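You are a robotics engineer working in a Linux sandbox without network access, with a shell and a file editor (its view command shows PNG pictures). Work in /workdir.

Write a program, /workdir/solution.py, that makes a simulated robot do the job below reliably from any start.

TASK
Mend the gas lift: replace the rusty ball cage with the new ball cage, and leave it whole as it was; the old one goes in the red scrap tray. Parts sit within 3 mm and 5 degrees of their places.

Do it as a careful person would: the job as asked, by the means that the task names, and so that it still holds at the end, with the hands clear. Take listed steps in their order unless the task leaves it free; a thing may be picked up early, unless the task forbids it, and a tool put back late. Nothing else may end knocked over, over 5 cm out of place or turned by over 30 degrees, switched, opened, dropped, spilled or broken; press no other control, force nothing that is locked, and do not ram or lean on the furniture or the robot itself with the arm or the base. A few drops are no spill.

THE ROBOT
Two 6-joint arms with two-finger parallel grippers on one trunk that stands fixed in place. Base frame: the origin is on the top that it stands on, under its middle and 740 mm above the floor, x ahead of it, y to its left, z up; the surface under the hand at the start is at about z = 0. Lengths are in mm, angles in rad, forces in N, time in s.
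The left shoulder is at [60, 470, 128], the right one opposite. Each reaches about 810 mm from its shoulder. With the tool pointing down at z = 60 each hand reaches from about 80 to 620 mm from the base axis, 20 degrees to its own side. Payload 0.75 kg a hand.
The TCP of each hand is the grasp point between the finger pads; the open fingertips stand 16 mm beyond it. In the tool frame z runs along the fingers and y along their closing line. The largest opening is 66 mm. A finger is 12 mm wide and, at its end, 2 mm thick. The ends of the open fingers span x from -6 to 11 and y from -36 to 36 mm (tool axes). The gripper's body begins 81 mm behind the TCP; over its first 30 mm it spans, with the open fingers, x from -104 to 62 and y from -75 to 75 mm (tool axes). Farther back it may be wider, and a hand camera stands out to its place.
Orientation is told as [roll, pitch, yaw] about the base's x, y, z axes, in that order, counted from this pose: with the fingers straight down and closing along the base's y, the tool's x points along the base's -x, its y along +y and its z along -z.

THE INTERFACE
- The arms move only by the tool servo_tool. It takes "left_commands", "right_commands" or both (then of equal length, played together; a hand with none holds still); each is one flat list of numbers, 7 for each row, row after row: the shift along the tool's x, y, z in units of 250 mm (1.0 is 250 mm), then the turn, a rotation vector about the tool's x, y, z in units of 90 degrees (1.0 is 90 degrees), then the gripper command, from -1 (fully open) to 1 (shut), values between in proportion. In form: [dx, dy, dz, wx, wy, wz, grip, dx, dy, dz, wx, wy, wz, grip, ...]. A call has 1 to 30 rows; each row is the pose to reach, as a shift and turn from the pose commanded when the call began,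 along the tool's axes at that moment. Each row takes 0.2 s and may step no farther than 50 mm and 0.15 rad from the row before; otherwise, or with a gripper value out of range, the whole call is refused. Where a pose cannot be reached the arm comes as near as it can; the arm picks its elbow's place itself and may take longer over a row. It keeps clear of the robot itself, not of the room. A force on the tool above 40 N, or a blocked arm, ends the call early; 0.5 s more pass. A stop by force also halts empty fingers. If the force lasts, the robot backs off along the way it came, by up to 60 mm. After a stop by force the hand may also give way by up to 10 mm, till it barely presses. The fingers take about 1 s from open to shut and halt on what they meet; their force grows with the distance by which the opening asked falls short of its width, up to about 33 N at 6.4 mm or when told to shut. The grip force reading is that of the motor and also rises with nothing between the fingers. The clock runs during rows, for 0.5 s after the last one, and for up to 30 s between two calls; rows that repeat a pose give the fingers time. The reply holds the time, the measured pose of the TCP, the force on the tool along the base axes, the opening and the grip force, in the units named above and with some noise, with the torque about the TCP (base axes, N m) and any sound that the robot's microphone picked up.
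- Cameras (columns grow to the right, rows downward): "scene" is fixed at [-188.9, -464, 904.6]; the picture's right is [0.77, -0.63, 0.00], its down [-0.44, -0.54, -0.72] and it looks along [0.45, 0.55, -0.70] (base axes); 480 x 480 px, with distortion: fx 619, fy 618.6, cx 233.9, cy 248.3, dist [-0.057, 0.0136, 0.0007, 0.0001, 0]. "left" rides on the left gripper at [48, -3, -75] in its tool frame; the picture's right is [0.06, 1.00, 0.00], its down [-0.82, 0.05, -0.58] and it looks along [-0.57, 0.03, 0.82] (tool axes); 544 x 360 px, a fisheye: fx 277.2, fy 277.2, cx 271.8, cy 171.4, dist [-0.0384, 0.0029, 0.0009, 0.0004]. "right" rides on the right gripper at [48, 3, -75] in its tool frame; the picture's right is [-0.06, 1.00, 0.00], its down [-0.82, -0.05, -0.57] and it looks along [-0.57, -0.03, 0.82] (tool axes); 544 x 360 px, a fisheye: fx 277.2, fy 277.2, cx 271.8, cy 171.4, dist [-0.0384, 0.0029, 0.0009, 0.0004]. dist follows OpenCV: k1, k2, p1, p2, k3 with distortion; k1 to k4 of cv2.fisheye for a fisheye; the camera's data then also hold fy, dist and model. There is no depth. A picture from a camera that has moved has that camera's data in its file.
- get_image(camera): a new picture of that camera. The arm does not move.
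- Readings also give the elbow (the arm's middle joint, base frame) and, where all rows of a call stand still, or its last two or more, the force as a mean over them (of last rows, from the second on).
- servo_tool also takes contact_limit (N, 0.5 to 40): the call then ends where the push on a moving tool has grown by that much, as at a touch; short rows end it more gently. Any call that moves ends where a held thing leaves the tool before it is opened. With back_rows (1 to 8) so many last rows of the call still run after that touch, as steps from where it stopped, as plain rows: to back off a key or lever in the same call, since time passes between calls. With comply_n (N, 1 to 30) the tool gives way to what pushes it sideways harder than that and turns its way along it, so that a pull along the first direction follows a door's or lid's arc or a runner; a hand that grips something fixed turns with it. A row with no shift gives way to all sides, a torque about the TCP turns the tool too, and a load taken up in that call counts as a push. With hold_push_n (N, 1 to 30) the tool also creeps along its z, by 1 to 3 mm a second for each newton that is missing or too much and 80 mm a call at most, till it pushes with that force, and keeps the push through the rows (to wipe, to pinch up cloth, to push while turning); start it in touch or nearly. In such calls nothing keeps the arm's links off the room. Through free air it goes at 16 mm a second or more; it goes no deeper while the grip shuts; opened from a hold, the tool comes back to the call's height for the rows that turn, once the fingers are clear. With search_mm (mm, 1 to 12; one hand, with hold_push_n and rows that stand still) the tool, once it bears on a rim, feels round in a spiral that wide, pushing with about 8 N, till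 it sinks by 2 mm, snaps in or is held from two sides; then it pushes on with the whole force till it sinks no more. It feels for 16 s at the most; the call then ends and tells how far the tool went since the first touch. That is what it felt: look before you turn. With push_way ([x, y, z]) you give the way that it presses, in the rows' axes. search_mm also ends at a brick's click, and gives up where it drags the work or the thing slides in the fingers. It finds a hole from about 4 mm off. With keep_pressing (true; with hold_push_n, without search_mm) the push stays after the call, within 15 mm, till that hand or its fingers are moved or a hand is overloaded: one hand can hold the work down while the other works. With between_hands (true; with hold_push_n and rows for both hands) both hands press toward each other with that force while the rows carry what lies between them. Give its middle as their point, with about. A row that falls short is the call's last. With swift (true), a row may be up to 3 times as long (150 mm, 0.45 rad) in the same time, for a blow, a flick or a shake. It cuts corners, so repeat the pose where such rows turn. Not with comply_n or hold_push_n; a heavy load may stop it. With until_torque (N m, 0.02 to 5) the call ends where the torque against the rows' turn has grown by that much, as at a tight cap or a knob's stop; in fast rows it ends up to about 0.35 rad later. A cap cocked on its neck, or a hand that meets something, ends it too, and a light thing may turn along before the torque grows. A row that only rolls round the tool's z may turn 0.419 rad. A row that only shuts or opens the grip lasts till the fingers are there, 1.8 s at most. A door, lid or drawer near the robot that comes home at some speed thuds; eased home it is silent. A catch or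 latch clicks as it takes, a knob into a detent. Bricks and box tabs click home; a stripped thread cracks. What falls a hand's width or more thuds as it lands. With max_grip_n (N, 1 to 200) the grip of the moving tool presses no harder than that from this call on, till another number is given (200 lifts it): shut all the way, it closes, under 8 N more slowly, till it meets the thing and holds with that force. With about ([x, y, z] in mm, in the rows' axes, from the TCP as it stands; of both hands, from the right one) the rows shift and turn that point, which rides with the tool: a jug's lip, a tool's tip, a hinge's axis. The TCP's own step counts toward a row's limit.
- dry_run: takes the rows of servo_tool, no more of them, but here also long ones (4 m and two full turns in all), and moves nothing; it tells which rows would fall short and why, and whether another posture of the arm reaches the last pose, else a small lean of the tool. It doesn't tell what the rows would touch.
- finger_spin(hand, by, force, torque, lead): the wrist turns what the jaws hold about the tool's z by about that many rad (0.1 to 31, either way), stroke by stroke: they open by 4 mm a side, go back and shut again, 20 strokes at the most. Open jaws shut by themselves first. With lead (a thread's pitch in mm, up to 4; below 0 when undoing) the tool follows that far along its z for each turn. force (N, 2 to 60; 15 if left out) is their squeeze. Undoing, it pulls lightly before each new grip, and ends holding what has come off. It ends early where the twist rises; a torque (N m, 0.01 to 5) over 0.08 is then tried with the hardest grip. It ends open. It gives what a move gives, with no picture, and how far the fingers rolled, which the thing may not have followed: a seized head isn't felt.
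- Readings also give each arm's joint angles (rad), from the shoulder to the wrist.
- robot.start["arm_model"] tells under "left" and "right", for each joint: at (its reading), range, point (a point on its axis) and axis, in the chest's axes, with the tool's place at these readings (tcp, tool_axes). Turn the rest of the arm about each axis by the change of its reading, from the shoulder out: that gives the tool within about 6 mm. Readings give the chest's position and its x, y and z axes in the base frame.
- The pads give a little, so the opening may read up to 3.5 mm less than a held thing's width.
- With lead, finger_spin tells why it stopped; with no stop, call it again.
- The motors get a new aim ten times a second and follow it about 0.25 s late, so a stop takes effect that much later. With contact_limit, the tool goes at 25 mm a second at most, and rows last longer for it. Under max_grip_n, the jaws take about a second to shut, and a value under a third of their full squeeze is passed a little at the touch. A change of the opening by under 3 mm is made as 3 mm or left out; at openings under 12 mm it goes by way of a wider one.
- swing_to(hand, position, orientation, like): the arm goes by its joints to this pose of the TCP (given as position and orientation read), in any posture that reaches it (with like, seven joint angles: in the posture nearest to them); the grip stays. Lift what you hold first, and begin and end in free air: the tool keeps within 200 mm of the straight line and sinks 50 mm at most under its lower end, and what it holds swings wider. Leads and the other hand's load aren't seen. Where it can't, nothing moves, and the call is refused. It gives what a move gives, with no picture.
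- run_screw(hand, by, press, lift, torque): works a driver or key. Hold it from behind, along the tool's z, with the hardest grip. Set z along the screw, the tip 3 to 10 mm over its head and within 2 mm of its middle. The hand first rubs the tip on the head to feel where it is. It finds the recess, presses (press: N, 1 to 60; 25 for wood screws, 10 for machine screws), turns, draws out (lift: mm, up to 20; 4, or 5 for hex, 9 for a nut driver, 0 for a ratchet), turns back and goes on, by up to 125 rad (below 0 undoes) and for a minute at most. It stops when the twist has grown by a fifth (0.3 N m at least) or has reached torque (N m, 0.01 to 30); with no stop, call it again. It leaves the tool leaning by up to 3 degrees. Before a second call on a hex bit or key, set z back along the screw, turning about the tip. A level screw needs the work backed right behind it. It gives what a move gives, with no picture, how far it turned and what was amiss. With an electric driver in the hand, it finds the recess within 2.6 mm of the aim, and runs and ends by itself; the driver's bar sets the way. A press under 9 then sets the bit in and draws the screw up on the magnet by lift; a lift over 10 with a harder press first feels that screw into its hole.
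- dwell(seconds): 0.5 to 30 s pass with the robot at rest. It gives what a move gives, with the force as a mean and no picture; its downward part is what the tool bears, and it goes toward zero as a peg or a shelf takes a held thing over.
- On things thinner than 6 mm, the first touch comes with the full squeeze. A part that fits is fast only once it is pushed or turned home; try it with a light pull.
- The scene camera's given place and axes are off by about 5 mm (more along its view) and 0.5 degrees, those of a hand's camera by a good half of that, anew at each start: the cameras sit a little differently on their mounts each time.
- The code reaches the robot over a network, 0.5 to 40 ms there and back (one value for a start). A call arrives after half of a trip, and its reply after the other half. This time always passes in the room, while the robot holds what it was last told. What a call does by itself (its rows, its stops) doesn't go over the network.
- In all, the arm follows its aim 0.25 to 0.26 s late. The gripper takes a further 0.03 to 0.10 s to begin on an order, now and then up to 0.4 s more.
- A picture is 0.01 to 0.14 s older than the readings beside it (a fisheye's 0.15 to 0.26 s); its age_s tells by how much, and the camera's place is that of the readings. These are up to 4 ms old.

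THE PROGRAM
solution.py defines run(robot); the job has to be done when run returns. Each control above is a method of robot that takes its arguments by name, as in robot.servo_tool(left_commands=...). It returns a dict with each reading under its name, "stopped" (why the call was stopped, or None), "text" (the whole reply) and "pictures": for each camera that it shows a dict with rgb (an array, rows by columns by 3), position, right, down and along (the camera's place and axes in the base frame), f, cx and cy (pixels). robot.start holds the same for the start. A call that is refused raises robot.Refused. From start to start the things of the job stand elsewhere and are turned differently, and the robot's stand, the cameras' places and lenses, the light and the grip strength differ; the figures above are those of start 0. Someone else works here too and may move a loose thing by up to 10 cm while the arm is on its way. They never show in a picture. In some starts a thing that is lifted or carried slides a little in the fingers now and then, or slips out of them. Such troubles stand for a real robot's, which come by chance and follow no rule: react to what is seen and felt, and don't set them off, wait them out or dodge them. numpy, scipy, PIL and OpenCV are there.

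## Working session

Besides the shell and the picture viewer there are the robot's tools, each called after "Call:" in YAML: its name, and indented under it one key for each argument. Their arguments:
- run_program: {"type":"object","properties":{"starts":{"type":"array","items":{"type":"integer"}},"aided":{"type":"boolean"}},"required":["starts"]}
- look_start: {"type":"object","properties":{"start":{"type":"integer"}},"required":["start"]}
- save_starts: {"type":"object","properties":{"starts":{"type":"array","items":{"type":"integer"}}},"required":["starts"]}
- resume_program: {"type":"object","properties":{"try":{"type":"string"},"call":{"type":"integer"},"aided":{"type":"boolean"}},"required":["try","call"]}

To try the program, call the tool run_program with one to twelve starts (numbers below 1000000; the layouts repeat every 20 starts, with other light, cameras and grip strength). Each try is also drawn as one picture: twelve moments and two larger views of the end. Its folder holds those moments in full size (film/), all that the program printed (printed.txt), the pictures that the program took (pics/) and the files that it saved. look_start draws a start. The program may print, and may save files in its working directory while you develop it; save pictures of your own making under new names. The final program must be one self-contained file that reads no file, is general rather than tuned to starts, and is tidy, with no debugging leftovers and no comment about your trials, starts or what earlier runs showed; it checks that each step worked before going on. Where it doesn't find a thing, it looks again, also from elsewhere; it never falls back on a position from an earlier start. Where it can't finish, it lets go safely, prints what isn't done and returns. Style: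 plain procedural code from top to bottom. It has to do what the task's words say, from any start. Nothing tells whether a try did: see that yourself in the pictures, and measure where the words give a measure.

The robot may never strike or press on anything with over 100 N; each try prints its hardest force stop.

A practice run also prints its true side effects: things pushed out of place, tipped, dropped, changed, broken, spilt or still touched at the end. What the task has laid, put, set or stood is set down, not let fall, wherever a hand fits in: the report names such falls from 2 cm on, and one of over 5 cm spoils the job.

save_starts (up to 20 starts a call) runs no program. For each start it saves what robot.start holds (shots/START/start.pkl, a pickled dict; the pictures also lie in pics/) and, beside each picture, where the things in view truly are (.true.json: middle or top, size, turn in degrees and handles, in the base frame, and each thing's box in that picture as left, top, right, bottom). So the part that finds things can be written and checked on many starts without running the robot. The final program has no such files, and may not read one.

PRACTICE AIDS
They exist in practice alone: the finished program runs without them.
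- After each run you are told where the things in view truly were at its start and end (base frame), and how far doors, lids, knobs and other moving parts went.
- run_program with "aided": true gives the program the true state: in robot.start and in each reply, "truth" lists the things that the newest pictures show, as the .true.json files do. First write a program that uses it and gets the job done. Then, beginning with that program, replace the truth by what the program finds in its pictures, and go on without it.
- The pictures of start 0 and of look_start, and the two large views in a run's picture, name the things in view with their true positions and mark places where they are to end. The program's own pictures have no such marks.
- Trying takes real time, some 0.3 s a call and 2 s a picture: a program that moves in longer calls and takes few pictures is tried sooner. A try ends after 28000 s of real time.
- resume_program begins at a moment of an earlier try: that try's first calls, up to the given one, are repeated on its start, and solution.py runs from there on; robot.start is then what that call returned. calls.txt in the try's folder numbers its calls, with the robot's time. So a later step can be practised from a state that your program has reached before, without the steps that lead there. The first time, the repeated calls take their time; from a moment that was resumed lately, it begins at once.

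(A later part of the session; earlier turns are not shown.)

```bash
cd /workdir && cat src/c_find.py src/d_move.py
```

```text
# ---------------------------------------------------------------- finding things

def calibrate_camera(arm, pic):
    """Finds the camera's true mount from the edges of the open fingers."""
    pic.mask[:] = 0
    X, T = join([segment(*(edge + [0, arm.width / 2, 0]) * [1, side, 1], 20) for edge in FINGER_EDGES for side in (-1, 1)])

    def model(x, _):
        axes = turn(x[3:]) @ arm.lens
        return (X - x[:3]) @ axes, T @ axes, np.ones(len(X), bool)
    x, share, _ = fit_edges(pic, model, np.r_[arm.eye, 0, 0, 0], np.diag([3, 3, 3, .005, .005, .005]),
                            reaches=(16, 12, 8, 4, 2, 2))
    if share > .7:
        arm.eye, arm.lens = x[:3], turn(x[3:]) @ arm.lens
    return share > .7


def search(pic, part, around, reach):
    """The likeliest places of a part's foot on the level of a given place, best first."""
    cell, score = max(part.radius / 14, np.linalg.norm(around + part.height * UP - pic.eye) / 330), 0.
    for radius, height in part.profile[-2 if part.hole == 0 else -1:] + [(part.hole, part.height)] * (part.hole > 0):
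        rgb, valid, X = top_view(pic, around + height * UP, reach + 2 * part.radius, cell)
        steps = np.arange(-int(radius / cell) - 3, int(radius / cell) + 4)
        distance, angle = np.hypot(steps, steps[:, None]) * cell, 2 * np.arctan2(steps[:, None], steps)
        ring = np.exp(-((distance - radius) / cell) ** 2)
        field = edge_field(rgb, valid)
        score = score + sum(cv2.filter2D(field[..., k], -1, ring * wave(angle) / ring.sum())
                            for k, wave in enumerate((np.cos, np.sin))) * (1 if radius > part.hole else .4)
    steps = np.arange(-int(part.radius / cell), int(part.radius / cell) + 1) * cell
    face = np.abs(np.hypot(steps, steps[:, None]) - .68 * part.radius) < .15 * part.radius
    colour = tint(cv2.filter2D(rgb, -1, face / face.sum()))
    score = score * np.exp(-(np.linalg.norm(colour - part.tint, axis=2) / .16) ** 2)
    peaks = np.argwhere((score == cv2.dilate(score, np.ones((15, 15)))) & (score > .12))
    return [at_height(X[i, j], around[2]) for i, j in sorted(peaks, key=lambda ij: -score[ij[0], ij[1]])[:4]]


def fit_part(pic, part, foot, axis, spread, blockers=(), reach=0):
    """A part's foot and axis from its edges, and the share of them that fit. The spread is (mm, mm high, rad)."""
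    across = circle(np.zeros(3), axis, 1, 4)[0][:2]

    def pose(x):
        tilted = unit(axis + x[3:] @ across)
        return x[:3] - part.hold * tilted, tilted

    def model(x, check):
        foot, axis = pose(x)
        solid, top = [(foot, axis, part.profile)], foot + part.height * axis
        lines = [outline(pic.eye, solid)] + [circle(end, axis, part.hole, 24) for end in (top, foot + part.profile[0][1] * axis) if part.hole]
        X, T = join(lines)
        shown = check and ~hidden(X, pic.eye, solid)
        if check and part.hole:
            ray = pic.eye - X[-24:]
            shown[-24:] = np.linalg.norm(X[-24:] + ray * ((top - X[-24:]) @ axis / (ray @ axis))[:, None] - top, axis=1) < part.hole
        return (X - pic.eye) @ pic.axes, T @ pic.axes, check and shown & ~hidden(X, pic.eye, blockers)
    mean, spread = np.r_[foot + part.hold * axis, 0, 0], np.diag(np.array(spread)[[0, 0, 1, 2, 2]])
    start = align(pic, model, mean, spread, mean, reach) if reach else mean
    x, share, _ = fit_edges(pic, model, mean, spread, start, (4, 3, 2, 2))
    return *pose(x), share


def align(pic, model, mean, spread, x, reach, groups=(slice(None),)):
    """A rough fit: each group of a model's points is shifted as a whole to where it matches best."""
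    field = edge_field(pic.rgb, pic.mask == 0)
    X, T, shown = model(x, True)
    px, normal = image_lines(pic, X, T)
    shown, shift, used = shown & in_view(pic, px), np.zeros_like(px), np.zeros(len(px), bool)
    for group in groups:
        points = np.arange(len(px))[group][shown[group]]
        if len(points) > 15:
            shift[points], used[points] = best_shift(field, px[points], normal[points], reach)[0], True
    J = np.column_stack([(project(pic, model(x + e, False)[0][used]) - px[used]).ravel() * 100 for e in spread.T / 100])
    pull = J.T @ shift[used].ravel() / 50 - np.linalg.solve(spread, x - mean)
    return x + spread @ np.linalg.solve(J.T @ J / 50 + np.eye(len(x)), pull)


def plate_edges(centre, yaw):
    corners = centre + PLATE @ turn(yaw * UP).T
    return join([segment(.92 * p + .08 * q, .08 * p + .92 * q, 20) for p, q in zip(corners, np.roll(corners, -1, 0))])


def lift_solids(site, centre):
    """The solids of the lift as it stands now, leaving out those that the column covers."""
    covered = site.parts['column'] in site.stack
    return [(centre, UP, profile) for profile in ([ROD] if covered else CORE)] + [
        (centre + part.seat * UP, UP, part.profile) for part in site.stack if not covered or part.top > 230]


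def is_upright(arm):
    return arm.R[2, 2] < -.97


def pin_height(arm, site, mean, variance):
    """Narrows the joints' offsets to those with which the fingertips were at the cap's top when they touched it."""
    p, R, J, _ = forward(arm, site.touch + mean[:6])
    slope = np.r_[J[2] + np.cross(J[3:].T, R @ TIP)[:, 2], 0, 0, 0]
    gain = variance @ slope / (slope @ variance @ slope + .1 ** 2)
    return mean + gain * (site.parts['cap'].top - (p + R @ TIP)[2]), variance - np.outer(gain, slope @ variance)


def fit_lift(arm, pic, site, reaches):
    """Fits the joints' offsets and the lift's place and yaw to the lift's edges."""
    def model(x, check):
        p, R = forward(arm, arm.q + x[:6])[:2]
        eye, axes, centre = p + R @ arm.eye, R @ arm.lens, np.r_[x[6:8], 0]
        solids = lift_solids(site, centre)
        X, T = join([plate_edges(centre, x[8]), outline(eye, solids)])
        load = [(p + R @ arm.held.foot, R @ arm.held.axis, arm.held.profile)] if arm.held else []
        return (X - eye) @ axes, T @ axes, check and ~hidden(X, eye, solids + [(centre, UP, CLAMP)] + load)
    mean = np.r_[site.offset, site.centre[:2], site.yaw]
    variance = site.spread @ site.spread.T + np.diag(np.r_[DRIFT, 0, 0, 0] ** 2)
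    if site.touch is not None and is_upright(arm):
        mean, variance = pin_height(arm, site, mean, variance)
    x, spread = mean, np.linalg.cholesky(variance)
    for reach in reaches:
        x = align(pic, model, mean, spread, x, reach, (slice(80), slice(80, None)))
    return fit_edges(pic, model, mean, spread, x)


def adopt(arm, pic, site, x, spread):
    """Takes over a fit of the lift. The offsets change with the posture, so only those of the upright hand are kept."""
    set_offset(arm, x[:6])
    site.centre = np.r_[x[6:8], 0]
    if is_upright(arm):
        site.offset, site.yaw, site.spread = x[:6], x[8], spread
    pic.eye, pic.axes = arm.p + arm.R @ arm.eye, arm.R @ arm.lens


def plate_yaw(pic, centre):
    field, scores = edge_field(pic.rgb, pic.mask == 0), {}
    for yaw in np.radians(np.arange(-42, 43, 6)):
        X, T = plate_edges(centre, yaw)
        scores[yaw] = best_shift(field, *image_lines(pic, (X - pic.eye) @ pic.axes, T @ pic.axes), 30)[1]
    return max(scores, key=scores.get)


def fit_leaflet(pic, site):
    """The leaflet's near corner and its axes: out of its face, and along its lower edge."""
    def model(x, check):
        corner = at_height(x, 0)
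        X, T = join([segment(corner, corner + turn(x[2] * UP) @ edge, 60) for edge in LEAFLET_EDGES])
        return (X - pic.eye) @ pic.axes, T @ pic.axes, check and ~hidden(X, pic.eye, lift_solids(site, site.centre))
    mean, spread = site.centre + LEAFLET_CORNER, np.diag([30, 30, .1])
    starts = [align(pic, model, mean + yaw * UP, spread * [1, 1, .01], mean + yaw * UP, 48) for yaw in np.linspace(-.24, .24, 7)]
    x = max([(mean, .5)] + [fit_edges(pic, model, mean, spread, start) for start in starts], key=lambda fit: fit[1])[0]
    along, upward = LEAFLET_EDGES @ turn(x[2] * UP).T
    return at_height(x, 0), np.column_stack([unit(np.cross(upward, along)), unit(along)])


# ---------------------------------------------------------------- moving about

def obstacles(site):
    """Rows of x, y, radius and top for the upright things that the arm must keep clear of."""
    rows = list(TRUNK)
    if site.centre is not None:
        rows += [[*site.centre[:2], 48, 62], [*site.centre[:2], 14, ROD_TOP]]
        rows += [[*site.centre[:2], part.radius, part.top] for part in site.stack]
    rows += [[*part.place[:2], part.radius, part.place[2] + part.height]
             for part in site.parts.values() if part.place is not None]
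    return np.array(rows, float)


def wall_gap(site, X):
    """How far points are in front of the walls and the leaflet."""
    corner, axes = site.leaflet
    leaflet, X = np.linalg.norm(((X - corner) @ axes * [1, -1]).clip(0), axis=-1), X - site.centre
    return np.min([BACK_WALL - X[..., 0], X[..., 1] - SIDE_WALL, leaflet], axis=0)


def hold_height(part):
    """How far above its foot the held part is gripped."""
    return (part.point - part.foot) @ part.axis


def clearance(arm, site, q, with_fingers, spare=np.full(3, np.inf)):
    """The least gap between the room and the forearm and hand, with or without the fingers and their load.

    What stands at the spare place does not count."""
    p, R, _, joints = forward(arm, q + arm.offset)
    fingers = [[0, side * max(y - (FULL_OPENING - arm.width) / 2, 0), z, r] for side in (-1, 1) for y, z, r in FINGER_BALLS]
    hand = [BODY_BALLS, fingers, CAMERA_BALLS] if with_fingers else [BODY_BALLS]
    if with_fingers and arm.held:
        part = arm.held
        hand.append([[*(part.foot + part.axis * z), part.radius] for z in np.arange(.8 * part.radius, part.height + 15, 20)])
    hand = np.concatenate(hand)
    links = np.r_[np.linspace(joints[2], joints[4], 12), np.linspace(joints[4], p - 110 * R[:, 2], 3)]
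    X = np.r_[p + hand[:, :3] @ R.T, links]
    radii = np.r_[hand[:, 3], ELBOW_RADIUS, np.full(len(links) - 1, LINK_RADIUS)]
    things = obstacles(site)
    things = things[np.linalg.norm(things[:, :2] - spare[:2], axis=1) > 1]
    beside = np.linalg.norm(X[:, None, :2] - things[:, :2], axis=2) - things[:, 2]
    gaps = np.hypot(beside.clip(0), (X[:, 2:] - things[:, 3]).clip(0)).min(1)
    if site.centre is not None:
        gaps = np.minimum(gaps, wall_gap(site, X))
    return (gaps - radii).min()


def straight(arm, q, p, R, stride=30.):
    """Motor angles along the straight line from q to a pose, or None. Poses with the wrist stretched out are skipped."""
    p0, R0 = forward(arm, q + arm.offset)[:2]
    swing = turn_of(R0.T @ R)
    count, path = 1 + int(max(np.linalg.norm(p - p0) / stride, np.linalg.norm(swing) / .09)), []
    for k in range(1, count + 1):
        step = inverse(arm, p0 + (p - p0) * k / count, R0 @ turn(swing * k / count), q)
        if k < count and (abs(q[4]) < .45 if step is None else abs(step[4]) < .15):
            continue
        if step is None or abs(step[3]) > 2.3:
            return None
        q = step
        path.append(q)
    return path


def reaching(arm, p, R):
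    """Motor angles for a pose in the arm's usual posture, or None."""
    return inverse(arm, p, R, np.r_[np.radians(bearing(arm, p)), .3, 1.2, 0, 1.5, 0])


def ladder(arm, p, R, skew, outward):
    """Corners that lead from a pose to the height for crossing: straight up, and on inward where that is out of reach.

    Close to the shoulder they lead outward, or the elbow would swing back too far."""
    cruise, inward = CRUISE + (hold_height(arm.held) if arm.held else 0), -level(bearing(arm, p) + skew)
    if np.linalg.norm((p - arm.points[0])[:2]) < outward - 20 and p[2] < cruise - 60:
        return [(around_shoulder(arm, outward, bearing(arm, p) + skew, cruise), R)]
    upward = [at_height(p, z) for z in np.arange(cruise, p[2], -30.)]
    slanted = [at_height(p + inward * distance, cruise) for distance in range(20, 300, 20)]
    corners = []
    for choices in (upward, slanted):
        if p[2] < cruise and not any(corner[2] == cruise for corner in corners):
            corners += islice((c for c in choices if reaching(arm, c + 8 * UP, R) is not None), 1)
    return [(corner, R) for corner in corners]


def route(arm, site, p, R):
    """Motor angles along a clear way to a pose, or None: direct if it is short, else up, across and down."""
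    best = min(5, clearance(arm, site, arm.q, False) - 1), None
    ways = [None] * int(np.linalg.norm((p - arm.p)[:2]) < 160)
    for way in ways + [(skew, outward) for outward in (260, 330, 400) for skew in (0, 20, -20, 40, -40)]:
        corners = ladder(arm, arm.p, arm.R, *way) + ladder(arm, p, R, *way)[::-1] if way else []
        path, gap = [arm.q], np.inf
        for corner in corners + [(p, R)]:
            sideways = np.linalg.norm((corner[0] - forward(arm, path[-1] + arm.offset)[0])[:2]) > 6
            leg = straight(arm, path[-1], *corner)
            if leg is None:
                break
            path, gap = path + leg, min(gap, *(clearance(arm, site, q, sideways) for q in leg))
        else:
            if gap > 15:
                return path[1:]
            if gap > best[0]:
                best = gap, path[1:]
    return best[1]


def check_moved(arm, done):
    part = arm.held
    if part and arm.width < part.width - 6:
        arm.held, part.place = None, at_height(place_of(arm, part.foot), 0)
        raise Slipped('it slipped out of the fingers')
    if not done:
        raise Missed('the arm was stopped on its way')


def travel(arm, site, point, target, R):
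    """Brings a point of the tool to the target, clear of everything. Tells whether there was a way."""
    path = route(arm, site, target - R @ point, R)
    if path:
        check_moved(arm, follow(arm, path))
    return bool(path)


def must_travel(arm, site, point, target, R):
    if not travel(arm, site, point, target, R):
        raise Trouble(f'there is no clear way to {np.round(target)}')


def slide(arm, point, target, R=None, stride=12.):
    """Brings a point of the tool straight to the target, where the way is known to be clear."""
    R = arm.R if R is None else R
    path = straight(arm, arm.q, target - R @ point, R, stride)
    if path is None:
        raise Trouble(f'{np.round(target)} is out of reach')
    check_moved(arm, follow(arm, path))


def rise(arm, height):
    slide(arm, TIP, place_of(arm, TIP) + height * UP)


def descend(arm, point, target, press=6., step=2.2):
    """Lowers a point of the tool to the target in short steps, steering it sideways on the way.

    Tells whether it came to bear on something, or snapped in, first. Friction shows in the force, so what counts is
    the force's rise together with the way that the tool owes its commands."""
    free, owed, arm.snapped = [max(arm.force[2], FRICTION)], 0., False
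    while True:
        miss, before = target - place_of(arm, point), arm.p[2]
        if miss[2] > -.5:
            return False
        left = max(-miss[2] - min(owed, 1.5), .6)
        down = left / max(round(left / step), 1)
        check_moved(arm, nudge(arm, point, at_height(.7 * miss, -down)))
        sunk = before - arm.p[2]
        owed, push = max(owed + down - sunk, 0), arm.force[2] - max(free[-5:])
        if arm.snapped or sunk < .6 * down and push + owed / 2 > press:
            return True
        if sunk > .6 * down and push < 2:
            free, owed = free + [arm.force[2]], min(owed, 1)


def ease(arm):
    """Takes the push off the tool without lifting it."""
    arm.way = np.zeros(6)
    drive(arm, [np.where(np.isin(range(6), FINE_JOINTS), centred(arm, arm.q), arm.motor)])


def choose_axes(arm, site, target, dips, headroom=120, swivels=range(-100, 101, 20)):
    """The plainest orientation in which the fingertips reach a place with room to spare, or None."""
    best = -np.inf, None
    for dip in dips:
        for swivel in swivels:
            R = tool_axes(bearing(arm, target) + swivel, dip)
            postures = [reaching(arm, target + z * UP - R @ TIP, R) for z in (0, -12, headroom / 2, headroom)]
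            if all(q is not None for q in postures):
                gap = min(clearance(arm, site, q, False) for q in postures)
                overlap = max(-clearance(arm, site, postures[0], True, target), 0)
                merit = min(gap, 30) - 4 * overlap - abs(swivel) / 8 - 2 * abs(dip - dips[0])
                if gap > 8 and overlap < 12 and merit > best[0]:
                    best = merit, R
    return best[1]
```

```bash
cd /workdir && sed -n 1,290p src/e_job.py
```

```text
# ---------------------------------------------------------------- looking about

def make_part(name):
    seat, top, width, profile, hole, hold, colour = PARTS[name]
    column = name == 'column'
    return SimpleNamespace(name=name, seat=seat, top=top, width=width, profile=profile, hole=hole, hold=hold,
                           tint=np.array(colour), radius=profile[0][0], height=profile[-1][1], ring=top - seat < 12,
                           dip=60 if column else 90, point=TIP - [0, 0, 5 * column], place=None)


def lookouts(arm, site, near=None):
    """Pictures from one place after another: first over a given place and round it, then over the whole table."""
    poses = [(around_shoulder(arm, distance, azimuth, 280), dip) for distance, azimuth, dip in LOOKOUTS]
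    if near is not None:
        out, side = level(bearing(arm, near)), level(bearing(arm, near) + 90)
        high = at_height(near, max(near[2] + 70, 170))
        poses = [(near - 10 * out + 70 * UP, 90), (high, 105)] + [(high - 70 * out + b * side, 105) for b in (70, -70)] + poses
    for place, dip in poses:
        R = tool_axes(bearing(arm, place), dip)
        q = reaching(arm, place - R @ TIP, R)
        if q is not None and clearance(arm, site, q, True) > 10 and travel(arm, site, TIP, place, R):
            yield look(arm)


def gaze(pic):
    """The middle and the reach of what a picture shows of the table in front of the fingers."""
    ray = unit(pic.axes @ [0, -.25, 1])
    distance = -pic.eye[2] / ray[2]
    return pic.eye + distance * ray, .75 * distance


def find_lift(arm, site):
    """Calibrates the camera, notes the table's colour, and finds the lift by its cap and plate, and the leaflet behind it."""
    for distance, azimuth in ((240, 15), (280, 25), (220, 0)):
        must_travel(arm, site, TIP, around_shoulder(arm, distance, azimuth, 240), tool_axes(azimuth))
        pic = look(arm)
        if calibrate_camera(arm, pic):
            break
    else:
        raise Trouble("the hand's camera does not show the fingers clearly")
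    site.table = np.median(tint(pic.rgb[20:120, 170:370]), axis=(0, 1)), .07
    cap = site.parts['cap']
    for distance, azimuth, dip in LOOKOUTS:
        if dip == 90 and travel(arm, site, TIP, around_shoulder(arm, distance, azimuth, 300), tool_axes(azimuth)):
            pic = look(arm)
            for foot in search(pic, cap, at_height(arm.p + 60 * level(azimuth), cap.seat), 160):
                site.centre = at_height(foot, 0)
                site.yaw, site.spread = plate_yaw(pic, site.centre), np.diag(np.r_[MISREADING, 20, 20, .06])
                x, share, spread = fit_lift(arm, pic, site, (36, 8))
                if share > .6:
                    adopt(arm, pic, site, x, spread)
                    site.leaflet = fit_leaflet(pic, site)
                    return
            site.centre = None
    raise Trouble('the gas lift was not found')


def look_at_lift(arm, site):
    """A picture of the lift, from which the arm's true pose is corrected."""
    pic = look(arm)
    for reaches, needed in (((), .5), ((10,), .5), ((24, 8), .43)):
        x, share, spread = fit_lift(arm, pic, site, reaches)
        if share > needed:
            adopt(arm, pic, site, x, spread)
            return pic
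    raise Missed('the lift does not look as it should')


def has_colour(rgb, colour):
    """A colour is a tint and how far from it a pixel may be."""
    return np.linalg.norm(tint(rgb) - colour[0], axis=-1) < colour[1]


def share_of(colour, pic, spot, radius):
    """How much of what shows of a round patch has this colour; all of it if nothing shows."""
    rgb, valid, X = top_view(pic, spot, radius, radius / 16)
    inside = valid & (np.linalg.norm(X - spot, axis=2) < radius)
    return np.mean(has_colour(rgb[inside], colour)) if inside.sum() > 50 else 1.


def shades(pic, site, part, rgb):
    """How bright these colours are against the table in the picture, and which are more like the part's than the table's."""
    table = pic.rgb[has_colour(pic.rgb, site.table) & (pic.mask == 0)]
    alike = has_colour(rgb, (part.tint, np.linalg.norm(tint(rgb) - site.table[0], axis=-1)))
    return rgb.sum(-1) / np.median(table.sum(1)), alike


def spot_under(part, foot, axis):
    """A standing part's foot, or the place on the table under the middle of a lying one."""
    return foot if axis[2] else at_height(foot + part.height / 2 * axis, 0)


def resembles(pic, site, part, foot, axis):
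    """Whether the thing at this place has this part's colour, lies on the bench, and belongs to nothing else."""
    spot, top = spot_under(part, foot, axis), foot + part.height * axis
    face = colours_along(pic, circle(top, axis, .7 * part.radius) if axis[2] or part.ring else segment(foot, top, 48))
    darkest, palest = SHADES.get(part.name, (0, np.inf))
    others = [other.place for other in site.parts.values()
              if other is not part and other.ring == part.ring and other.place is not None]
    return (np.linalg.norm(np.median(tint(face), axis=0) - part.tint) < .08
            and darkest < np.percentile(shades(pic, site, part, face)[0], 75) < palest
            and share_of(site.table, pic, spot, 70) > .15 and wall_gap(site, at_height(spot, 0)) > part.radius
            and not (part.ring and share_of((part.tint, .08), pic, spot, 40) > .3)
            and all(np.linalg.norm((spot - place)[:2]) > 15 for place in others)
            and np.linalg.norm((spot - site.centre)[:2]) > CLAMP[0][0])


def has_pale_rim(pic, site, part, end, axis):
    """Whether this end of the lying column has the pale rim that marks its foot."""
    rim = [end + part.radius * turn(angle * axis) @ UP for angle in (-.6, 0, .6)]
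    shade, alike = shades(pic, site, part, np.array([colours_along(pic, segment(p - 12 * axis, p + 12 * axis, 48)) for p in rim]))
    return (alike & (shade > .85)).any(1).all()


def guesses_lying(pic, site, part, around, reach):
    """Feet and axes that a part lying on its side might have, from the patches of its colour and size."""
    rgb, valid, X = top_view(pic, at_height(around, part.radius), reach + part.height, 1.)
    shade, alike = shades(pic, site, part, rgb)
    alike = (alike & valid & (shade < SHADES.get(part.name, (0, np.inf))[1])).astype(np.uint8)
    for operation, size in ((cv2.MORPH_CLOSE, .25), (cv2.MORPH_OPEN, .7)):
        brush = cv2.getStructuringElement(cv2.MORPH_ELLIPSE, [int(size * min(part.width, part.height)) | 1] * 2)
        alike = cv2.morphologyEx(alike, operation, brush)
    for blob in cv2.findContours(alike, cv2.RETR_LIST, cv2.CHAIN_APPROX_SIMPLE)[0]:
        (column, row), size, angle = cv2.minAreaRect(blob)
        if .65 < max(size) / max(part.width, part.height) < 1.75 and min(size) > 2:
            for yaw in range(0, 360, 180 if part.name == 'column' else 15):
                axis = level(angle + 90 * (size[1] > size[0]) + yaw)
                yield X[0, 0] + [column, row, 0] - part.height / 2 * axis, axis


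def identify(pic, site, part, around, reach):
    """The foot and axis of a part that the picture shows within reach of a place, or None twice."""
    levels = [0] + [PEG_SEAT] * (part.name == 'new cage') if part.ring else [0, -4, 4, -8, 8]
    standing = [(foot, UP) for z in levels for foot in search(pic, part, at_height(around, z), reach)]
    lying = [] if part.name == 'cap' else guesses_lying(pic, site, part, around, reach)
    best = -np.inf, None, None
    for guess, axis in [*standing, *lying]:
        spread = (6, 1.5, .02) if part.ring else (6, 6, .02) if axis[2] else (8, 4, .08)
        foot, tilted, share = fit_part(pic, part, guess, axis, spread, reach=0 if axis[2] else 10)
        merit = share + .1 * axis[2] - np.linalg.norm(foot - around) / 1500
        if share > (.5 if axis[2] or part.ring else .7) and merit > best[0] and resembles(pic, site, part, foot, axis):
            best = merit, at_height(foot, guess[2]) if part.ring else foot, axis if axis[2] else level(azimuth_of(tilted))
    return best[1:]


def spot_on_edge(pic, site, part):
    """The foot and axis of the lift's topmost ring if it stands on its edge beside the rod, or None twice."""
    best = .62, None, None
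    for azimuth in range(0, 360, 20):
        guess = site.centre + 5.5 * level(azimuth) + (part.seat + part.radius) * UP
        foot, axis, share = fit_part(pic, part, guess, level(azimuth), (2, 1, .2), lift_solids(site, site.centre)[:-1], 6)
        face = colours_along(pic, circle(foot + part.height / 2 * axis, axis, .8 * part.radius))
        if share > best[0] and np.mean(has_colour(face, (part.tint, .12))) > .5:
            best = share, foot, axis
    return best[1:]


def spot_tray(arm, pic):
    """The middle of the tray's outline where it covers the most red and the least else, and how much of it is red."""
    middle, reach = gaze(pic)
    rgb, valid, X = top_view(pic, at_height(middle, TRAY_RIM), reach, 3)
    valid[valid] = ~hidden(X[valid], pic.eye, [(place_of(arm, arm.held.foot), arm.R @ arm.held.axis, arm.held.profile)])
    evidence, best = np.where(has_colour(rgb, TRAY_RED), 1., -1.) * valid, (None, 0)
    for yaw in range(0, 180, 10):
        shape = cv2.fillConvexPoly(np.zeros((57, 57)), np.int32(cv2.boxPoints(((28.5, 28.5), TRAY_SIZE / 3, yaw))), 1)
        score = cv2.filter2D(evidence, -1, shape / shape.sum(), borderType=cv2.BORDER_CONSTANT)
        if score.max() > best[1]:
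            best = at_height(X[score > score.max() - .02].mean(0), TRAY_FLOOR), score.max()
    return best


# ---------------------------------------------------------------- handling the parts

def open_for(arm, part):
    set_grip(arm, part.width + 13)


def topple(arm, part, foot, axis):
    """Pushes over a ring that stands on its edge, with the shut fingertips."""
    start = at_height(foot + (part.height + 20) * axis, max(1.3 * part.radius, part.height + 8))
    set_grip(arm, 0)
    slide(arm, TIP, at_height(start, place_of(arm, TIP)[2]))
    slide(arm, TIP, start)
    slide(arm, TIP, start - (22 + part.height) * axis, stride=4)
    rise(arm, 30)
    open_for(arm, part)


def make_room(arm, site, part):
    """Moves taller parts away that stand over or close beside a part, and opens the fingers for that part."""
    for name, distance in IN_THE_WAY.items():
        other = site.parts[name]
        if other.height > part.height and part.place is not None and other.place is not None:
            if np.linalg.norm(part.place - other.place) < distance:
                carry(arm, site, other, park)
    open_for(arm, part)


def find_part(arm, site, part):
    """Finds a loose part, lays it flat if it is a ring on its edge, and leaves the fingers above it.

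    Gives its foot and axis, and the tool's axes."""
    expected = part.place
    make_room(arm, site, part)
    for pic in lookouts(arm, site, None if expected is None else expected + part.height * UP):
        foot, axis = identify(pic, site, part, *gaze(pic))
        for _ in range(6):
            if foot is None:
                break
            seen = part.place = spot_under(part, foot, axis)
            make_room(arm, site, part)
            dips = (part.dip if axis[2] else 90) + np.array([0, 15, -15, -30])
            R = choose_axes(arm, site, seen + part.hold * UP, dips, 70)
            if R is None or not travel(arm, site, part.point, seen + (part.height + 30) * UP, R):
                break
            foot, axis = identify(look(arm), site, part, seen, 45)
            if foot is not None and np.linalg.norm(spot_under(part, foot, axis) - seen) < 10:
                part.place = spot_under(part, foot, axis)
                if axis[2] or not part.ring:
                    return foot, axis, R
                topple(arm, part, foot, axis)
        part.place = expected
    raise Trouble(f'the {part.name} was not found within reach')


def touch_top(arm, part, top, press=6.):
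    """Lowers the nearly shut fingertips onto a part's top, either side of its hole. Gives their height and the posture."""
    set_grip(arm, 14)
    descend(arm, TIP, top - 9 * UP, press)
    height, posture = place_of(arm, TIP)[2], arm.q
    ease(arm)
    open_for(arm, part)
    return height, posture


def hover(arm, site, part):
    """Brings the fingers, opened for a part, above the lift. Gives a picture of it."""
    open_for(arm, part)
    must_travel(arm, site, TIP, at_height(site.centre, max(ROD_TOP, part.top) + 14), tool_axes(bearing(arm, site.centre)))
    return look_at_lift(arm, site)


def feel_top(arm, site, part, press=6.):
    """Feels the height of the lift's top, and how far that is above this part's place. The first touch fixes the heights."""
    if part.top < ROD_TOP - 5:
        slide(arm, TIP, at_height(site.centre, part.top + 13), tool_axes(bearing(arm, site.centre)))
    height, posture = touch_top(arm, part, at_height(site.centre, part.top), press)
    if site.touch is None:
        if abs(height - part.top) > 7:
            raise Missed('its top is not felt where it is seen')
        site.touch = posture
        return height, 0.
    return height, height - part.top


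def grasp(arm, part, foot, axis, R, flat=False, leeway=np.inf):
    """Lowers the open fingers round a part and shuts them; round a flat one, till they touch what it lies on.

    The leeway is how far they may sink below the hold without catching the next part."""
    hold = part.hold * UP if axis[2] else part.height / 2 * axis
    if place_of(arm, part.point)[2] > (foot + hold)[2] + 18:
        slide(arm, part.point, foot + hold + 12 * UP, R)
    if part.name == 'column':
        foot = fit_part(look(arm), part, foot, axis, (4, 3, .005), reach=16)[0]
    target = foot - 14 * UP if flat else foot + hold
    for attempt in range(4):
        if attempt:
            rise(arm, 7)
        if descend(arm, part.point, target):
            ease(arm)
            foot = at_height(foot, place_of(arm, TIP)[2] - .3) if flat else foot
        if place_of(arm, part.point)[2] > target[2] - leeway:
            break
    set_grip(arm, 0)
    foot = at_height(place_of(arm, part.point) - hold, foot[2])
    part.foot, part.axis, width = arm.R.T @ (foot - arm.p), arm.R.T @ axis, arm.width
    if not -4.5 < width - part.width < 1 or place_of(arm, part.point)[2] < target[2] - leeway:
        open_for(arm, part)
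        rise(arm, part.height - part.hold + 20)
        raise Missed(f'the fingers did not shut squarely on it ({width:.1f} mm)')
    arm.held, part.place = part, None


def measure_load(arm, pic):
    """Measures how the held part sits in the fingers: it may have tilted, and a tall one may have slid down."""
    part = arm.held
    foot, axis = place_of(arm, part.foot), arm.R @ part.axis
    best = fit_part(pic, part, foot, axis, (1.5, .8, .03), reach=6)
```

```bash
cd /workdir && sed -n 291,540p src/e_job.py; cat src/dev.py; cat dev/o2.py
```

```text
    if best[2] < (.5 if part.ring else .8):
        for slid in np.arange(0, max(part.height - hold_height(part), 1), 6):
            fit = foot - slid * axis, axis
            for reach in (24, 8):
                fit = fit_part(pic, part, *fit[:2], (4, 4, .15), reach=reach)
            best = fit if fit[2] > best[2] + .08 else best
    if best[2] > .5:
        part.foot, part.axis = arm.R.T @ (best[0] - arm.p), arm.R.T @ best[1]


def sits_well(part):
    """Whether the held part has neither tilted nor slid much in the fingers."""
    tilt = np.degrees(np.arccos(min(tool_axes(0, part.dip) @ part.axis @ UP, 1)))
    return tilt < 10 and abs(hold_height(part) - part.hold) < 12


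def release(arm):
    part, arm.held = arm.held, None
    ease(arm)
    open_for(arm, part)


def upright(arm, R):
    """Tool axes near the given ones in which the held part stands upright."""
    return turn(np.cross(R @ arm.held.axis, UP)) @ R


def take_off_on_edge(arm, site, part, foot, axis):
    """Takes a ring that stands on its edge beside the rod by its rim, with its lowest point as its foot."""
    middle, azimuth = foot + part.height / 2 * axis, bearing(arm, foot)
    R = tool_axes(azimuth + (azimuth_of(axis) - azimuth + 90) % 180 - 90)
    slide(arm, TIP, at_height(middle, ROD_TOP + 14), R)
    grasp(arm, part, middle - (part.hold + 3) * UP, UP, R)
    part.foot = arm.R.T @ (at_height(middle, part.seat) - arm.p)
    rise(arm, ROD_TOP + 14 - part.seat)
    site.stack.remove(part)


def take_off(arm, site, part):
    """Takes the topmost part off the lift.

    The washer under the column may cling inside it, and drop out beside the rod or where the column is set down."""
    pic = hover(arm, site, part)
    foot, axis = spot_on_edge(pic, site, part) if part.name == 'fibre washer' else (None, None)
    if foot is not None:
        return take_off_on_edge(arm, site, part, foot, axis)
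    height, excess = feel_top(arm, site, part)
    if excess < -2:
        site.stack.remove(part)
        part.place = site.parts['column'].place if part.place is None else part.place
        slide(arm, TIP, at_height(site.centre, ROD_TOP + 14))
        raise Missed('it is not on the lift')
    foot = at_height(site.centre, height - part.top + part.seat)
    R = tool_axes(bearing(arm, foot), part.dip)
    if part.name == 'column':
        rise(arm, 30)
        slide(arm, part.point, at_height(foot, ROD_TOP + 20), R)
    flat = part.name == 'brass washer'
    grasp(arm, part, foot, UP, R, flat, 1.3 if part.height < 7 and not flat else np.inf)
    slide(arm, part.foot, at_height(place_of(arm, part.foot), ROD_TOP + 14), R)
    site.stack.remove(part)
    if not part.ring:
        measure_load(arm, look(arm))


def pick_up(arm, site, part):
    """Takes a part from the table or from its peg."""
    foot, axis, R = find_part(arm, site, part)
    if not axis[2]:
        return pick_up_fallen(arm, site, part, foot, axis)
    on_peg = foot[2] == PEG_SEAT
    if on_peg:
        slide(arm, TIP, foot + (part.height + 13) * UP, R)
        foot = at_height(foot, touch_top(arm, part, foot + part.height * UP)[0] - part.height)
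    grasp(arm, part, foot, axis, R, part.ring and not on_peg)
    rise(arm, 35)


def pick_up_fallen(arm, site, part, foot, axis):
    """Takes the column by its middle from where it lies, so that it stands upright once the hand is nearly level."""
    half, part.place = part.height / 2, None
    middle = foot + half * axis
    for axis in (axis, -axis):
        swivel = np.clip((azimuth_of(axis) - bearing(arm, middle) + 180) % 360 - 180, -165, 165)
        R = choose_axes(arm, site, middle, [105, 90, 120], 70, [swivel])
        travel(arm, site, part.point, middle + 120 * UP, tool_axes(bearing(arm, middle)))
        if R is not None and travel(arm, site, part.point, middle + 70 * UP, R):
            pic = look(arm)
            foot = fit_part(pic, part, middle - half * axis, axis, (8, 3, .005), reach=30)[0]
            if not has_pale_rim(pic, site, part, foot + part.height * axis, axis):
                break
    else:
        raise Trouble('the fallen column lies where the hand cannot take it')
    grasp(arm, part, foot, axis, R)
    rise(arm, 60)
    above = around_shoulder(arm, 400, 15, 250)
    must_travel(arm, site, part.point, above, tool_axes(bearing(arm, above)))
    measure_load(arm, look(arm))


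def set_down(arm, site, spot, R, colour):
    """Lowers the held part onto a place and lets go, if the place is bare and has this colour. Tells whether it did."""
    part = arm.held
    if R is None or not travel(arm, site, part.foot, spot + 110 * UP, R):
        return False
    pic = look(arm)
    measure_load(arm, pic)
    if part.dip == 90 and share_of(colour, pic, spot - 5 * level(bearing(arm, spot)), 22) < .9:
        return False
    slide(arm, part.foot, spot + 14 * UP, upright(arm, R) if part.name == 'column' else R, 30)
    if not descend(arm, part.foot, spot - 16 * UP) or place_of(arm, part.foot)[2] > spot[2] + 12:
        rise(arm, 40)
        return False
    part.place = at_height(place_of(arm, part.foot), spot[2])
    release(arm)
    rise(arm, part.height - hold_height(part) + 25)
    return True


def park(arm, site):
    """Sets the held part down on a free place of the table; the tall column beyond the others, with more room."""
    part = arm.held
    distances, first, room = ((420, 480), 10, 85) if part.name == 'column' else ((250, 315, 190), 0, 36)
    dip = np.degrees(np.arctan2(-part.axis[2], -part.axis[0]))
    for distance in distances:
        for azimuth in [*range(first, 66, 2), *range(first - 2, -16, -2)]:
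            spot, things = around_shoulder(arm, distance, azimuth, 0), obstacles(site)
            if (np.linalg.norm(things[:, :2] - spot[:2], axis=1) > things[:, 2] + part.radius + room).all():
                if set_down(arm, site, spot, choose_axes(arm, site, spot + hold_height(part) * UP, [dip]), site.table):
                    return
    raise Trouble(f'there is no free place for the {part.name}')


def scrap(arm, site):
    """Sets the held part down in the scrap tray and looks whether it lies there."""
    part, spot, best = arm.held, None, .15
    for pic in lookouts(arm, site):
        seen, share = spot_tray(arm, pic)
        if share > best:
            spot, best = seen, share
        if share > .4:
            break
    R = None if spot is None else choose_axes(arm, site, spot, TRAY_DIPS)
    if R is not None and travel(arm, site, part.foot, spot + R @ [35, 0, -170], R):
        seen, share = spot_tray(arm, look(arm))
        if share > .25:
            spot, R = seen, choose_axes(arm, site, seen, TRAY_DIPS)
    if not set_down(arm, site, spot, R, TRAY_RED):
        raise Missed('the scrap tray is not found within reach')
    rise(arm, 40)
    if share_of(TRAY_RED, look(arm), part.place, 26) < .25:
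        raise Missed('it lies beside the tray')


def pass_narrow(arm, site, R, top, bottom, height):
    """Feels the held part's way down the lift's axis, trying again a little aside where it meets an edge."""
    part = arm.held
    point = part.foot + height * part.axis
    for attempt in range(6):
        axis = site.centre + height * UP + level(137 * attempt) * np.sqrt(attempt) * (.9 if part.ring else 1.3)
        if attempt or part.name == 'column':
            slide(arm, point, axis + top * UP, R)
        if not descend(arm, point, axis + bottom * UP, 7) or place_of(arm, part.foot)[2] < part.seat + 6.5:
            return True
    return False


def lower_onto_lift(arm, site, R):
    """Lowers the held part to its seat, presses it home if it is a push fit, and lets go. One that jams is lifted again."""
    part = arm.held
    narrows = COLUMN_NARROWS if part.name == 'column' else [(ROD_TOP + 9, part.seat - 7, 0)]
    if not all(pass_narrow(arm, site, R, *narrow) for narrow in narrows):
        return slide(arm, part.foot, at_height(site.centre, ROD_TOP + 22), R)
    if part.name in PUSH_FITS and not arm.snapped:
        descend(arm, part.foot, at_height(site.centre, part.seat - 3), 22)
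    release(arm)


def put_on(arm, site):
    """Puts the held part on the lift and feels whether it sits at its height."""
    part, azimuth = arm.held, bearing(arm, site.centre)
    R, above = tool_axes(azimuth, part.dip), at_height(site.centre, ROD_TOP + 22)
    column = part.name == 'column'
    if sits_well(part):
        must_travel(arm, site, part.foot, above - 110 * column * (level(azimuth) + level(azimuth + 90)), R)
        measure_load(arm, look_at_lift(arm, site))
    if column and sits_well(part):
        slide(arm, part.foot, above + 30 * UP, upright(arm, R))
        measure_load(arm, look(arm))
    try:
        if sits_well(part):
            lower_onto_lift(arm, site, upright(arm, R) if column else R)
    except Slipped:
        open_for(arm, part)
    if arm.held:
        park(arm, site)
        raise Missed('it sits askew in the fingers or jams, and needs a new hold')
    loose = part.name in PUSH_FITS and not arm.snapped
    site.stack.append(part)
    slide(arm, TIP, at_height(place_of(arm, TIP), max(ROD_TOP, part.top) + 14))
    hover(arm, site, part)
    excess = feel_top(arm, site, part, 44 if loose else 6)[1]
    slide(arm, TIP, at_height(site.centre, max(ROD_TOP, part.top) + 14))
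    part.place = None if excess > -2 else site.centre
    if abs(excess) > 1.5:
        raise Missed(f"the lift's top is {excess:.1f} mm off")


def carry(arm, site, part, deliver):
    """Takes a part from the lift or the table and delivers it, beginning anew where a step fails."""
    for _ in range(10):
        try:
            if arm.held is None:
                (take_off if part in site.stack else pick_up)(arm, site, part)
            return deliver(arm, site)
        except Missed as missed:
            print(f'{part.name}: {missed}; trying again')
    raise Trouble(f'the {part.name} could not be moved')


def withdraw(arm, site):
    """Sets down whatever is still held and takes the hand back to where it began."""
    try:
        if arm.held:
            park(arm, site)
        travel(arm, site, np.zeros(3), *arm.home)
    except (Trouble, Missed, arm.robot.Refused) as trouble:
        print('The hand could not be withdrawn:', trouble)


# ---------------------------------------------------------------- the job

def run(robot):
    arm = make_arm(robot, 'right')
    parts = {name: make_part(name) for name in PARTS}
    site = SimpleNamespace(parts=parts, stack=[parts[name] for name in ['rusty cage'] + COVERING[::-1]],
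                           centre=None, offset=arm.offset, touch=None)
    steps = [(name, park) for name in COVERING] + [('rusty cage', scrap)]
    steps += [(name, put_on) for name in ['new cage'] + COVERING[::-1]]
    try:
        find_lift(arm, site)
        while steps:
            name, deliver = steps[0]
            carry(arm, site, parts[name], deliver)
            del steps[0]
        print('Done: the new ball cage is in, the lift is whole, and the rusty cage lies in the scrap tray.')
    except (Trouble, Missed, robot.Refused) as trouble:
        print(f'Stopped: {trouble}.')
        print('Not done:', ', '.join(f"{deliver.__name__.replace('_', ' ')} the {name}" for name, deliver in steps))
    withdraw(arm, site)


# ---- dev only
import pickle, time, traceback, copy, functools
np.set_printoptions(precision=1, suppress=True, linewidth=200, floatmode='fixed')
D = SimpleNamespace(n=0, calls=0, arm=None, site=None, log=open('log.txt', 'w'), depth=0, t0=time.time())
def LOG(*a):
    print(f"[{D.calls:4d} {D.arm.reply['clock'] if D.arm else 0:6.1f}]" + ' ' * D.depth, *a, file=D.log, flush=True)
class Counted:
    def __init__(self, robot): self.robot = robot; self.start = robot.start; self.Refused = robot.Refused
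    def __getattr__(self, name):
        def call(**k):
            r = getattr(self.robot, name)(**k); D.calls += 1
            if r.get('stopped'): LOG('STOPPED', r['stopped'])
            extra = [l for l in r['text'].split('\n') if any(w in l for w in ('sound', 'hear', 'approached', 'click', 'thud'))]
            if extra: LOG('TEXT', extra)
            if 'truth' in r and name == 'get_image': D.truth = r['truth']
            return r
        return call
def state():
    a = {k: v for k, v in vars(D.arm).items() if k not in ('robot',)}
    a['reply'] = {k: v for k, v in a['reply'].items() if k not in ('pictures', 'truth')}
    return a, D.site
def wrap(name, before=None, after=None):
    f = globals()[name]
    @functools.wraps(f)
    def g(*a, **k):
        if before: before(*a, **k)
        r = f(*a, **k)
        if after: after(r, *a, **k)
        return r
    globals()[name] = g
def truth_of(words):
    return [(t['name'], t.get('centre'), t.get('tilt')) for t in getattr(D, 'truth', []) if any(w in t['name'] for w in words) and 'arm' not in t['name']]
def after_look(pic, arm):
    D.n += 1; pickle.dump((pic.data, state(), getattr(D, 'truth', None)), open(f'p{D.n:03d}.pkl', 'wb')); LOG(f'look p{D.n:03d} tip', place_of(arm, TIP), 'w', arm.width, [(n[:5], c, t) for n, c, t in truth_of([arm.held.name.split()[0]])] if arm.held else '')
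def before_carry(arm, site, part, deliver):
    D.site = site; pickle.dump((state(), D.n), open(f's_{D.calls}.pkl', 'wb')); LOG('=====', part.name, deliver.__name__, f'real {time.time() - D.t0:.0f}')
def set_site(arm, site): D.arm, D.site = arm, site
wrap('look', after=after_look)
wrap('find_lift', before=set_site)
wrap('carry', before=before_carry)
wrap('calibrate_camera', after=lambda r, arm, pic: LOG('calib', r, arm.eye))
wrap('fit_lift', after=lambda r, arm, *a, **k: LOG(f'fit_lift {r[1]:.2f} moves tip by', (lambda p, R, *_: p + R @ TIP)(*forward(arm, arm.q + r[0][:6])) - place_of(arm, TIP), 'off', np.degrees(r[0][:6]), r[0][6:8]))
wrap('fit_part', after=lambda r, pic, part, foot, *a, **k: (r[2] > .4 and a[0][2] or a[1][0] < 5) and LOG(f'fit_part {part.name} {r[2]:.2f}', r[0], 'd', r[0] - foot, 'tilt', np.degrees(r[1][:2])))
wrap('measure_load', after=lambda r, arm, pic: LOG('load', arm.held.name, arm.held.foot, np.degrees(arm.held.axis[:2])))
wrap('nudge', after=lambda r, arm, point, shift: LOG('  nudge', shift, '->', place_of(arm, point), 'F', arm.force, 'w', arm.width))
wrap('descend', before=lambda arm, point, target, *a: LOG('descend', place_of(arm, point), 'to', target, a, 'F', arm.force), after=lambda r, arm, point, target, *a: LOG('descended', r, 'miss', place_of(arm, point) - target))
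wrap('slide', after=lambda r, arm, point, target, *a, **k: LOG('slide', target, 'miss', place_of(arm, point) - target, 'F', arm.force))
wrap('travel', after=lambda r, arm, site, point, target, R: LOG('travel', r, target, 'miss', place_of(arm, point) - target, np.degrees(turn_of(arm.R @ R.T)), 'sag', arm.sag * 1000))
wrap('set_grip', after=lambda r, arm, w: LOG('grip', w, '->', arm.width, 'tip', place_of(arm, TIP), 'F', arm.force))
wrap('ease', after=lambda r, arm: LOG('ease tip', place_of(arm, TIP), 'F', arm.force))
wrap('share_of', after=lambda r, c, pic, spot, radius: radius < 60 and LOG(f'share_of {r:.2f}', spot))
wrap('spot_tray', after=lambda r, arm, pic: LOG('tray', r[0], f'{r[1]:.2f}'))
wrap('touch_top', after=lambda r, arm, part, top, *a: top[2] < 100 and LOG(f'FELT peg {r[0] - top[2]:.1f} at {r[0]:.1f} tip'))
wrap('feel_top', after=lambda r, arm, site, part, *a: LOG(f'FELT {part.name} {r[1]:.1f} at {r[0]:.1f} tip', place_of(arm, TIP), a))
wrap('identify', after=lambda r, pic, site, part, *a: LOG('identify', part.name, *r))
wrap('has_pale_rim', after=lambda r, pic, site, part, end, axis: LOG('pale rim', r, np.round(100 * np.multiply(*shades(pic, site, part, colours_along(pic, segment(end + 25 * UP - 12 * axis, end + 25 * UP + 12 * axis, 48)))).max())))
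wrap('take_off_on_edge', before=lambda arm, site, part, foot, axis: LOG('TOPPLE on lift', foot, axis))
wrap('fit_leaflet', after=lambda r, pic, site: LOG('leaflet', r[0] - site.centre, r[1][:, 1] * 57))
wrap('topple', before=lambda *a: LOG('TOPPLE'))
wrap('grasp', after=lambda r, arm, part, foot, *a: LOG(f'GRASPED {part.name} w {arm.width} tip-foot', place_of(arm, part.point) - foot))
FL = open('follow.txt', 'w')
def before_follow(arm, path): D.f = (arm.q.copy(), arm.sag.copy(), np.clip(np.diff([arm.q] + path, axis=0) / .0005, -1, 1)[-1], path[-1], len(path), arm.held.name if arm.held else '', getattr(arm, 'play', PLAY).copy())
wrap('follow', before=before_follow, after=lambda r, arm, path: (FL.write(repr((D.calls, r, D.f[4], D.f[5], [x.tolist() for x in (*D.f[:4], arm.q, D.f[6])])) + '\n'), FL.flush()))
DL = open('drive.txt', 'w')
wrap('drive', after=lambda r, arm, aims: (DL.write(repr((D.calls, len(aims), np.round(arm.motor, 5).tolist(), np.round(arm.q, 5).tolist(), np.round(centred(arm, arm.q) - arm.q, 5).tolist(), arm.force.tolist(), list(arm.reply['right_wrist_torque']), np.round(arm.p, 2).tolist(), arm.grip, arm.reply['clock'])) + '\n'), DL.flush()))
_print = print
def print(*a, **k):
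    _print(*a, **k)
    if 'file' not in k: LOG('PRINT', *a)
_run = run
def run(robot):
    robot = Counted(robot)
    if not RESUME and 'fresh' in globals(): return fresh(robot)
    if not RESUME: return _run(robot)
    (a, site), D.n = pickle.load(open(f'/workdir/runs/{RESUME[0]}/s_{RESUME[1]}.pkl', 'rb')); D.calls = RESUME[1]
    vars(site).setdefault('leaflet', (site.centre + [171, 7, 0], np.array([[-.89, 0], [0, 1], [.46, 0]])))
    arm = SimpleNamespace(**a); arm.robot = robot; set_site(arm, site)
    for name, part in site.parts.items():
        vars(part).update({k: v for k, v in vars(make_part(name)).items() if k != 'place'})
    covering = ['cap', 'clip', 'brass washer', 'column', 'fibre washer', 'race']
    steps = [(name, park) for name in covering] + [('rusty cage', scrap)] + [(name, put_on) for name in ['new cage'] + covering[::-1]]
    try:
        if 'experiment' in globals(): return experiment(arm, site)
        for name, deliver in steps[RESUME[2]:RESUME[3]]: carry(arm, site, site.parts[name], deliver)
        if RESUME[3] > 13: withdraw(arm, site)
    except Trouble as t: print('Stopped:', t)
    pickle.dump((state(), D.n), open(f's_{D.calls}.pkl', 'wb'))
import sys,pickle,numpy as np,cv2
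src=''.join(open(f'/workdir/src/{n}.py').read() for n in ('a_base','b_vision','c_find','d_move','e_job'))
exec(src)
np.set_printoptions(precision=2,suppress=True,linewidth=200)
class Fake:
    def __init__(s,data): s.data=data
    def get_image(s,camera): return {'pictures':{camera:s.data}}
def load(run,n):
    data,(a,site),truth=pickle.load(open(f'/workdir/runs/{run}/p{n:03d}.pkl','rb'))
    arm=SimpleNamespace(**a); arm.robot=Fake(data)
    for name,part in site.parts.items(): vars(part).update({k:v for k,v in vars(make_part(name)).items() if k!='place'})
    if site.centre is not None: vars(site).setdefault('leaflet', (site.centre + [171, 7, 0], np.array([[-.89, 0], [0, 1], [.46, 0]])))
    return arm,site,look(arm),truth
def draw(pic,X,im=None,col=(0,0,255),sc=2):
    if im is None: im=cv2.resize(pic.data['rgb'][...,::-1].copy(),None,fx=sc,fy=sc,interpolation=cv2.INTER_CUBIC)
    for u,v in pixels(pic,X):
        u,v=int(round((u+.5)*sc-.5)),int(round((v+.5)*sc-.5))
        if 0<=u<im.shape[1] and 0<=v<im.shape[0]: cv2.circle(im,(u,v),1,col,-1)
    return im
```

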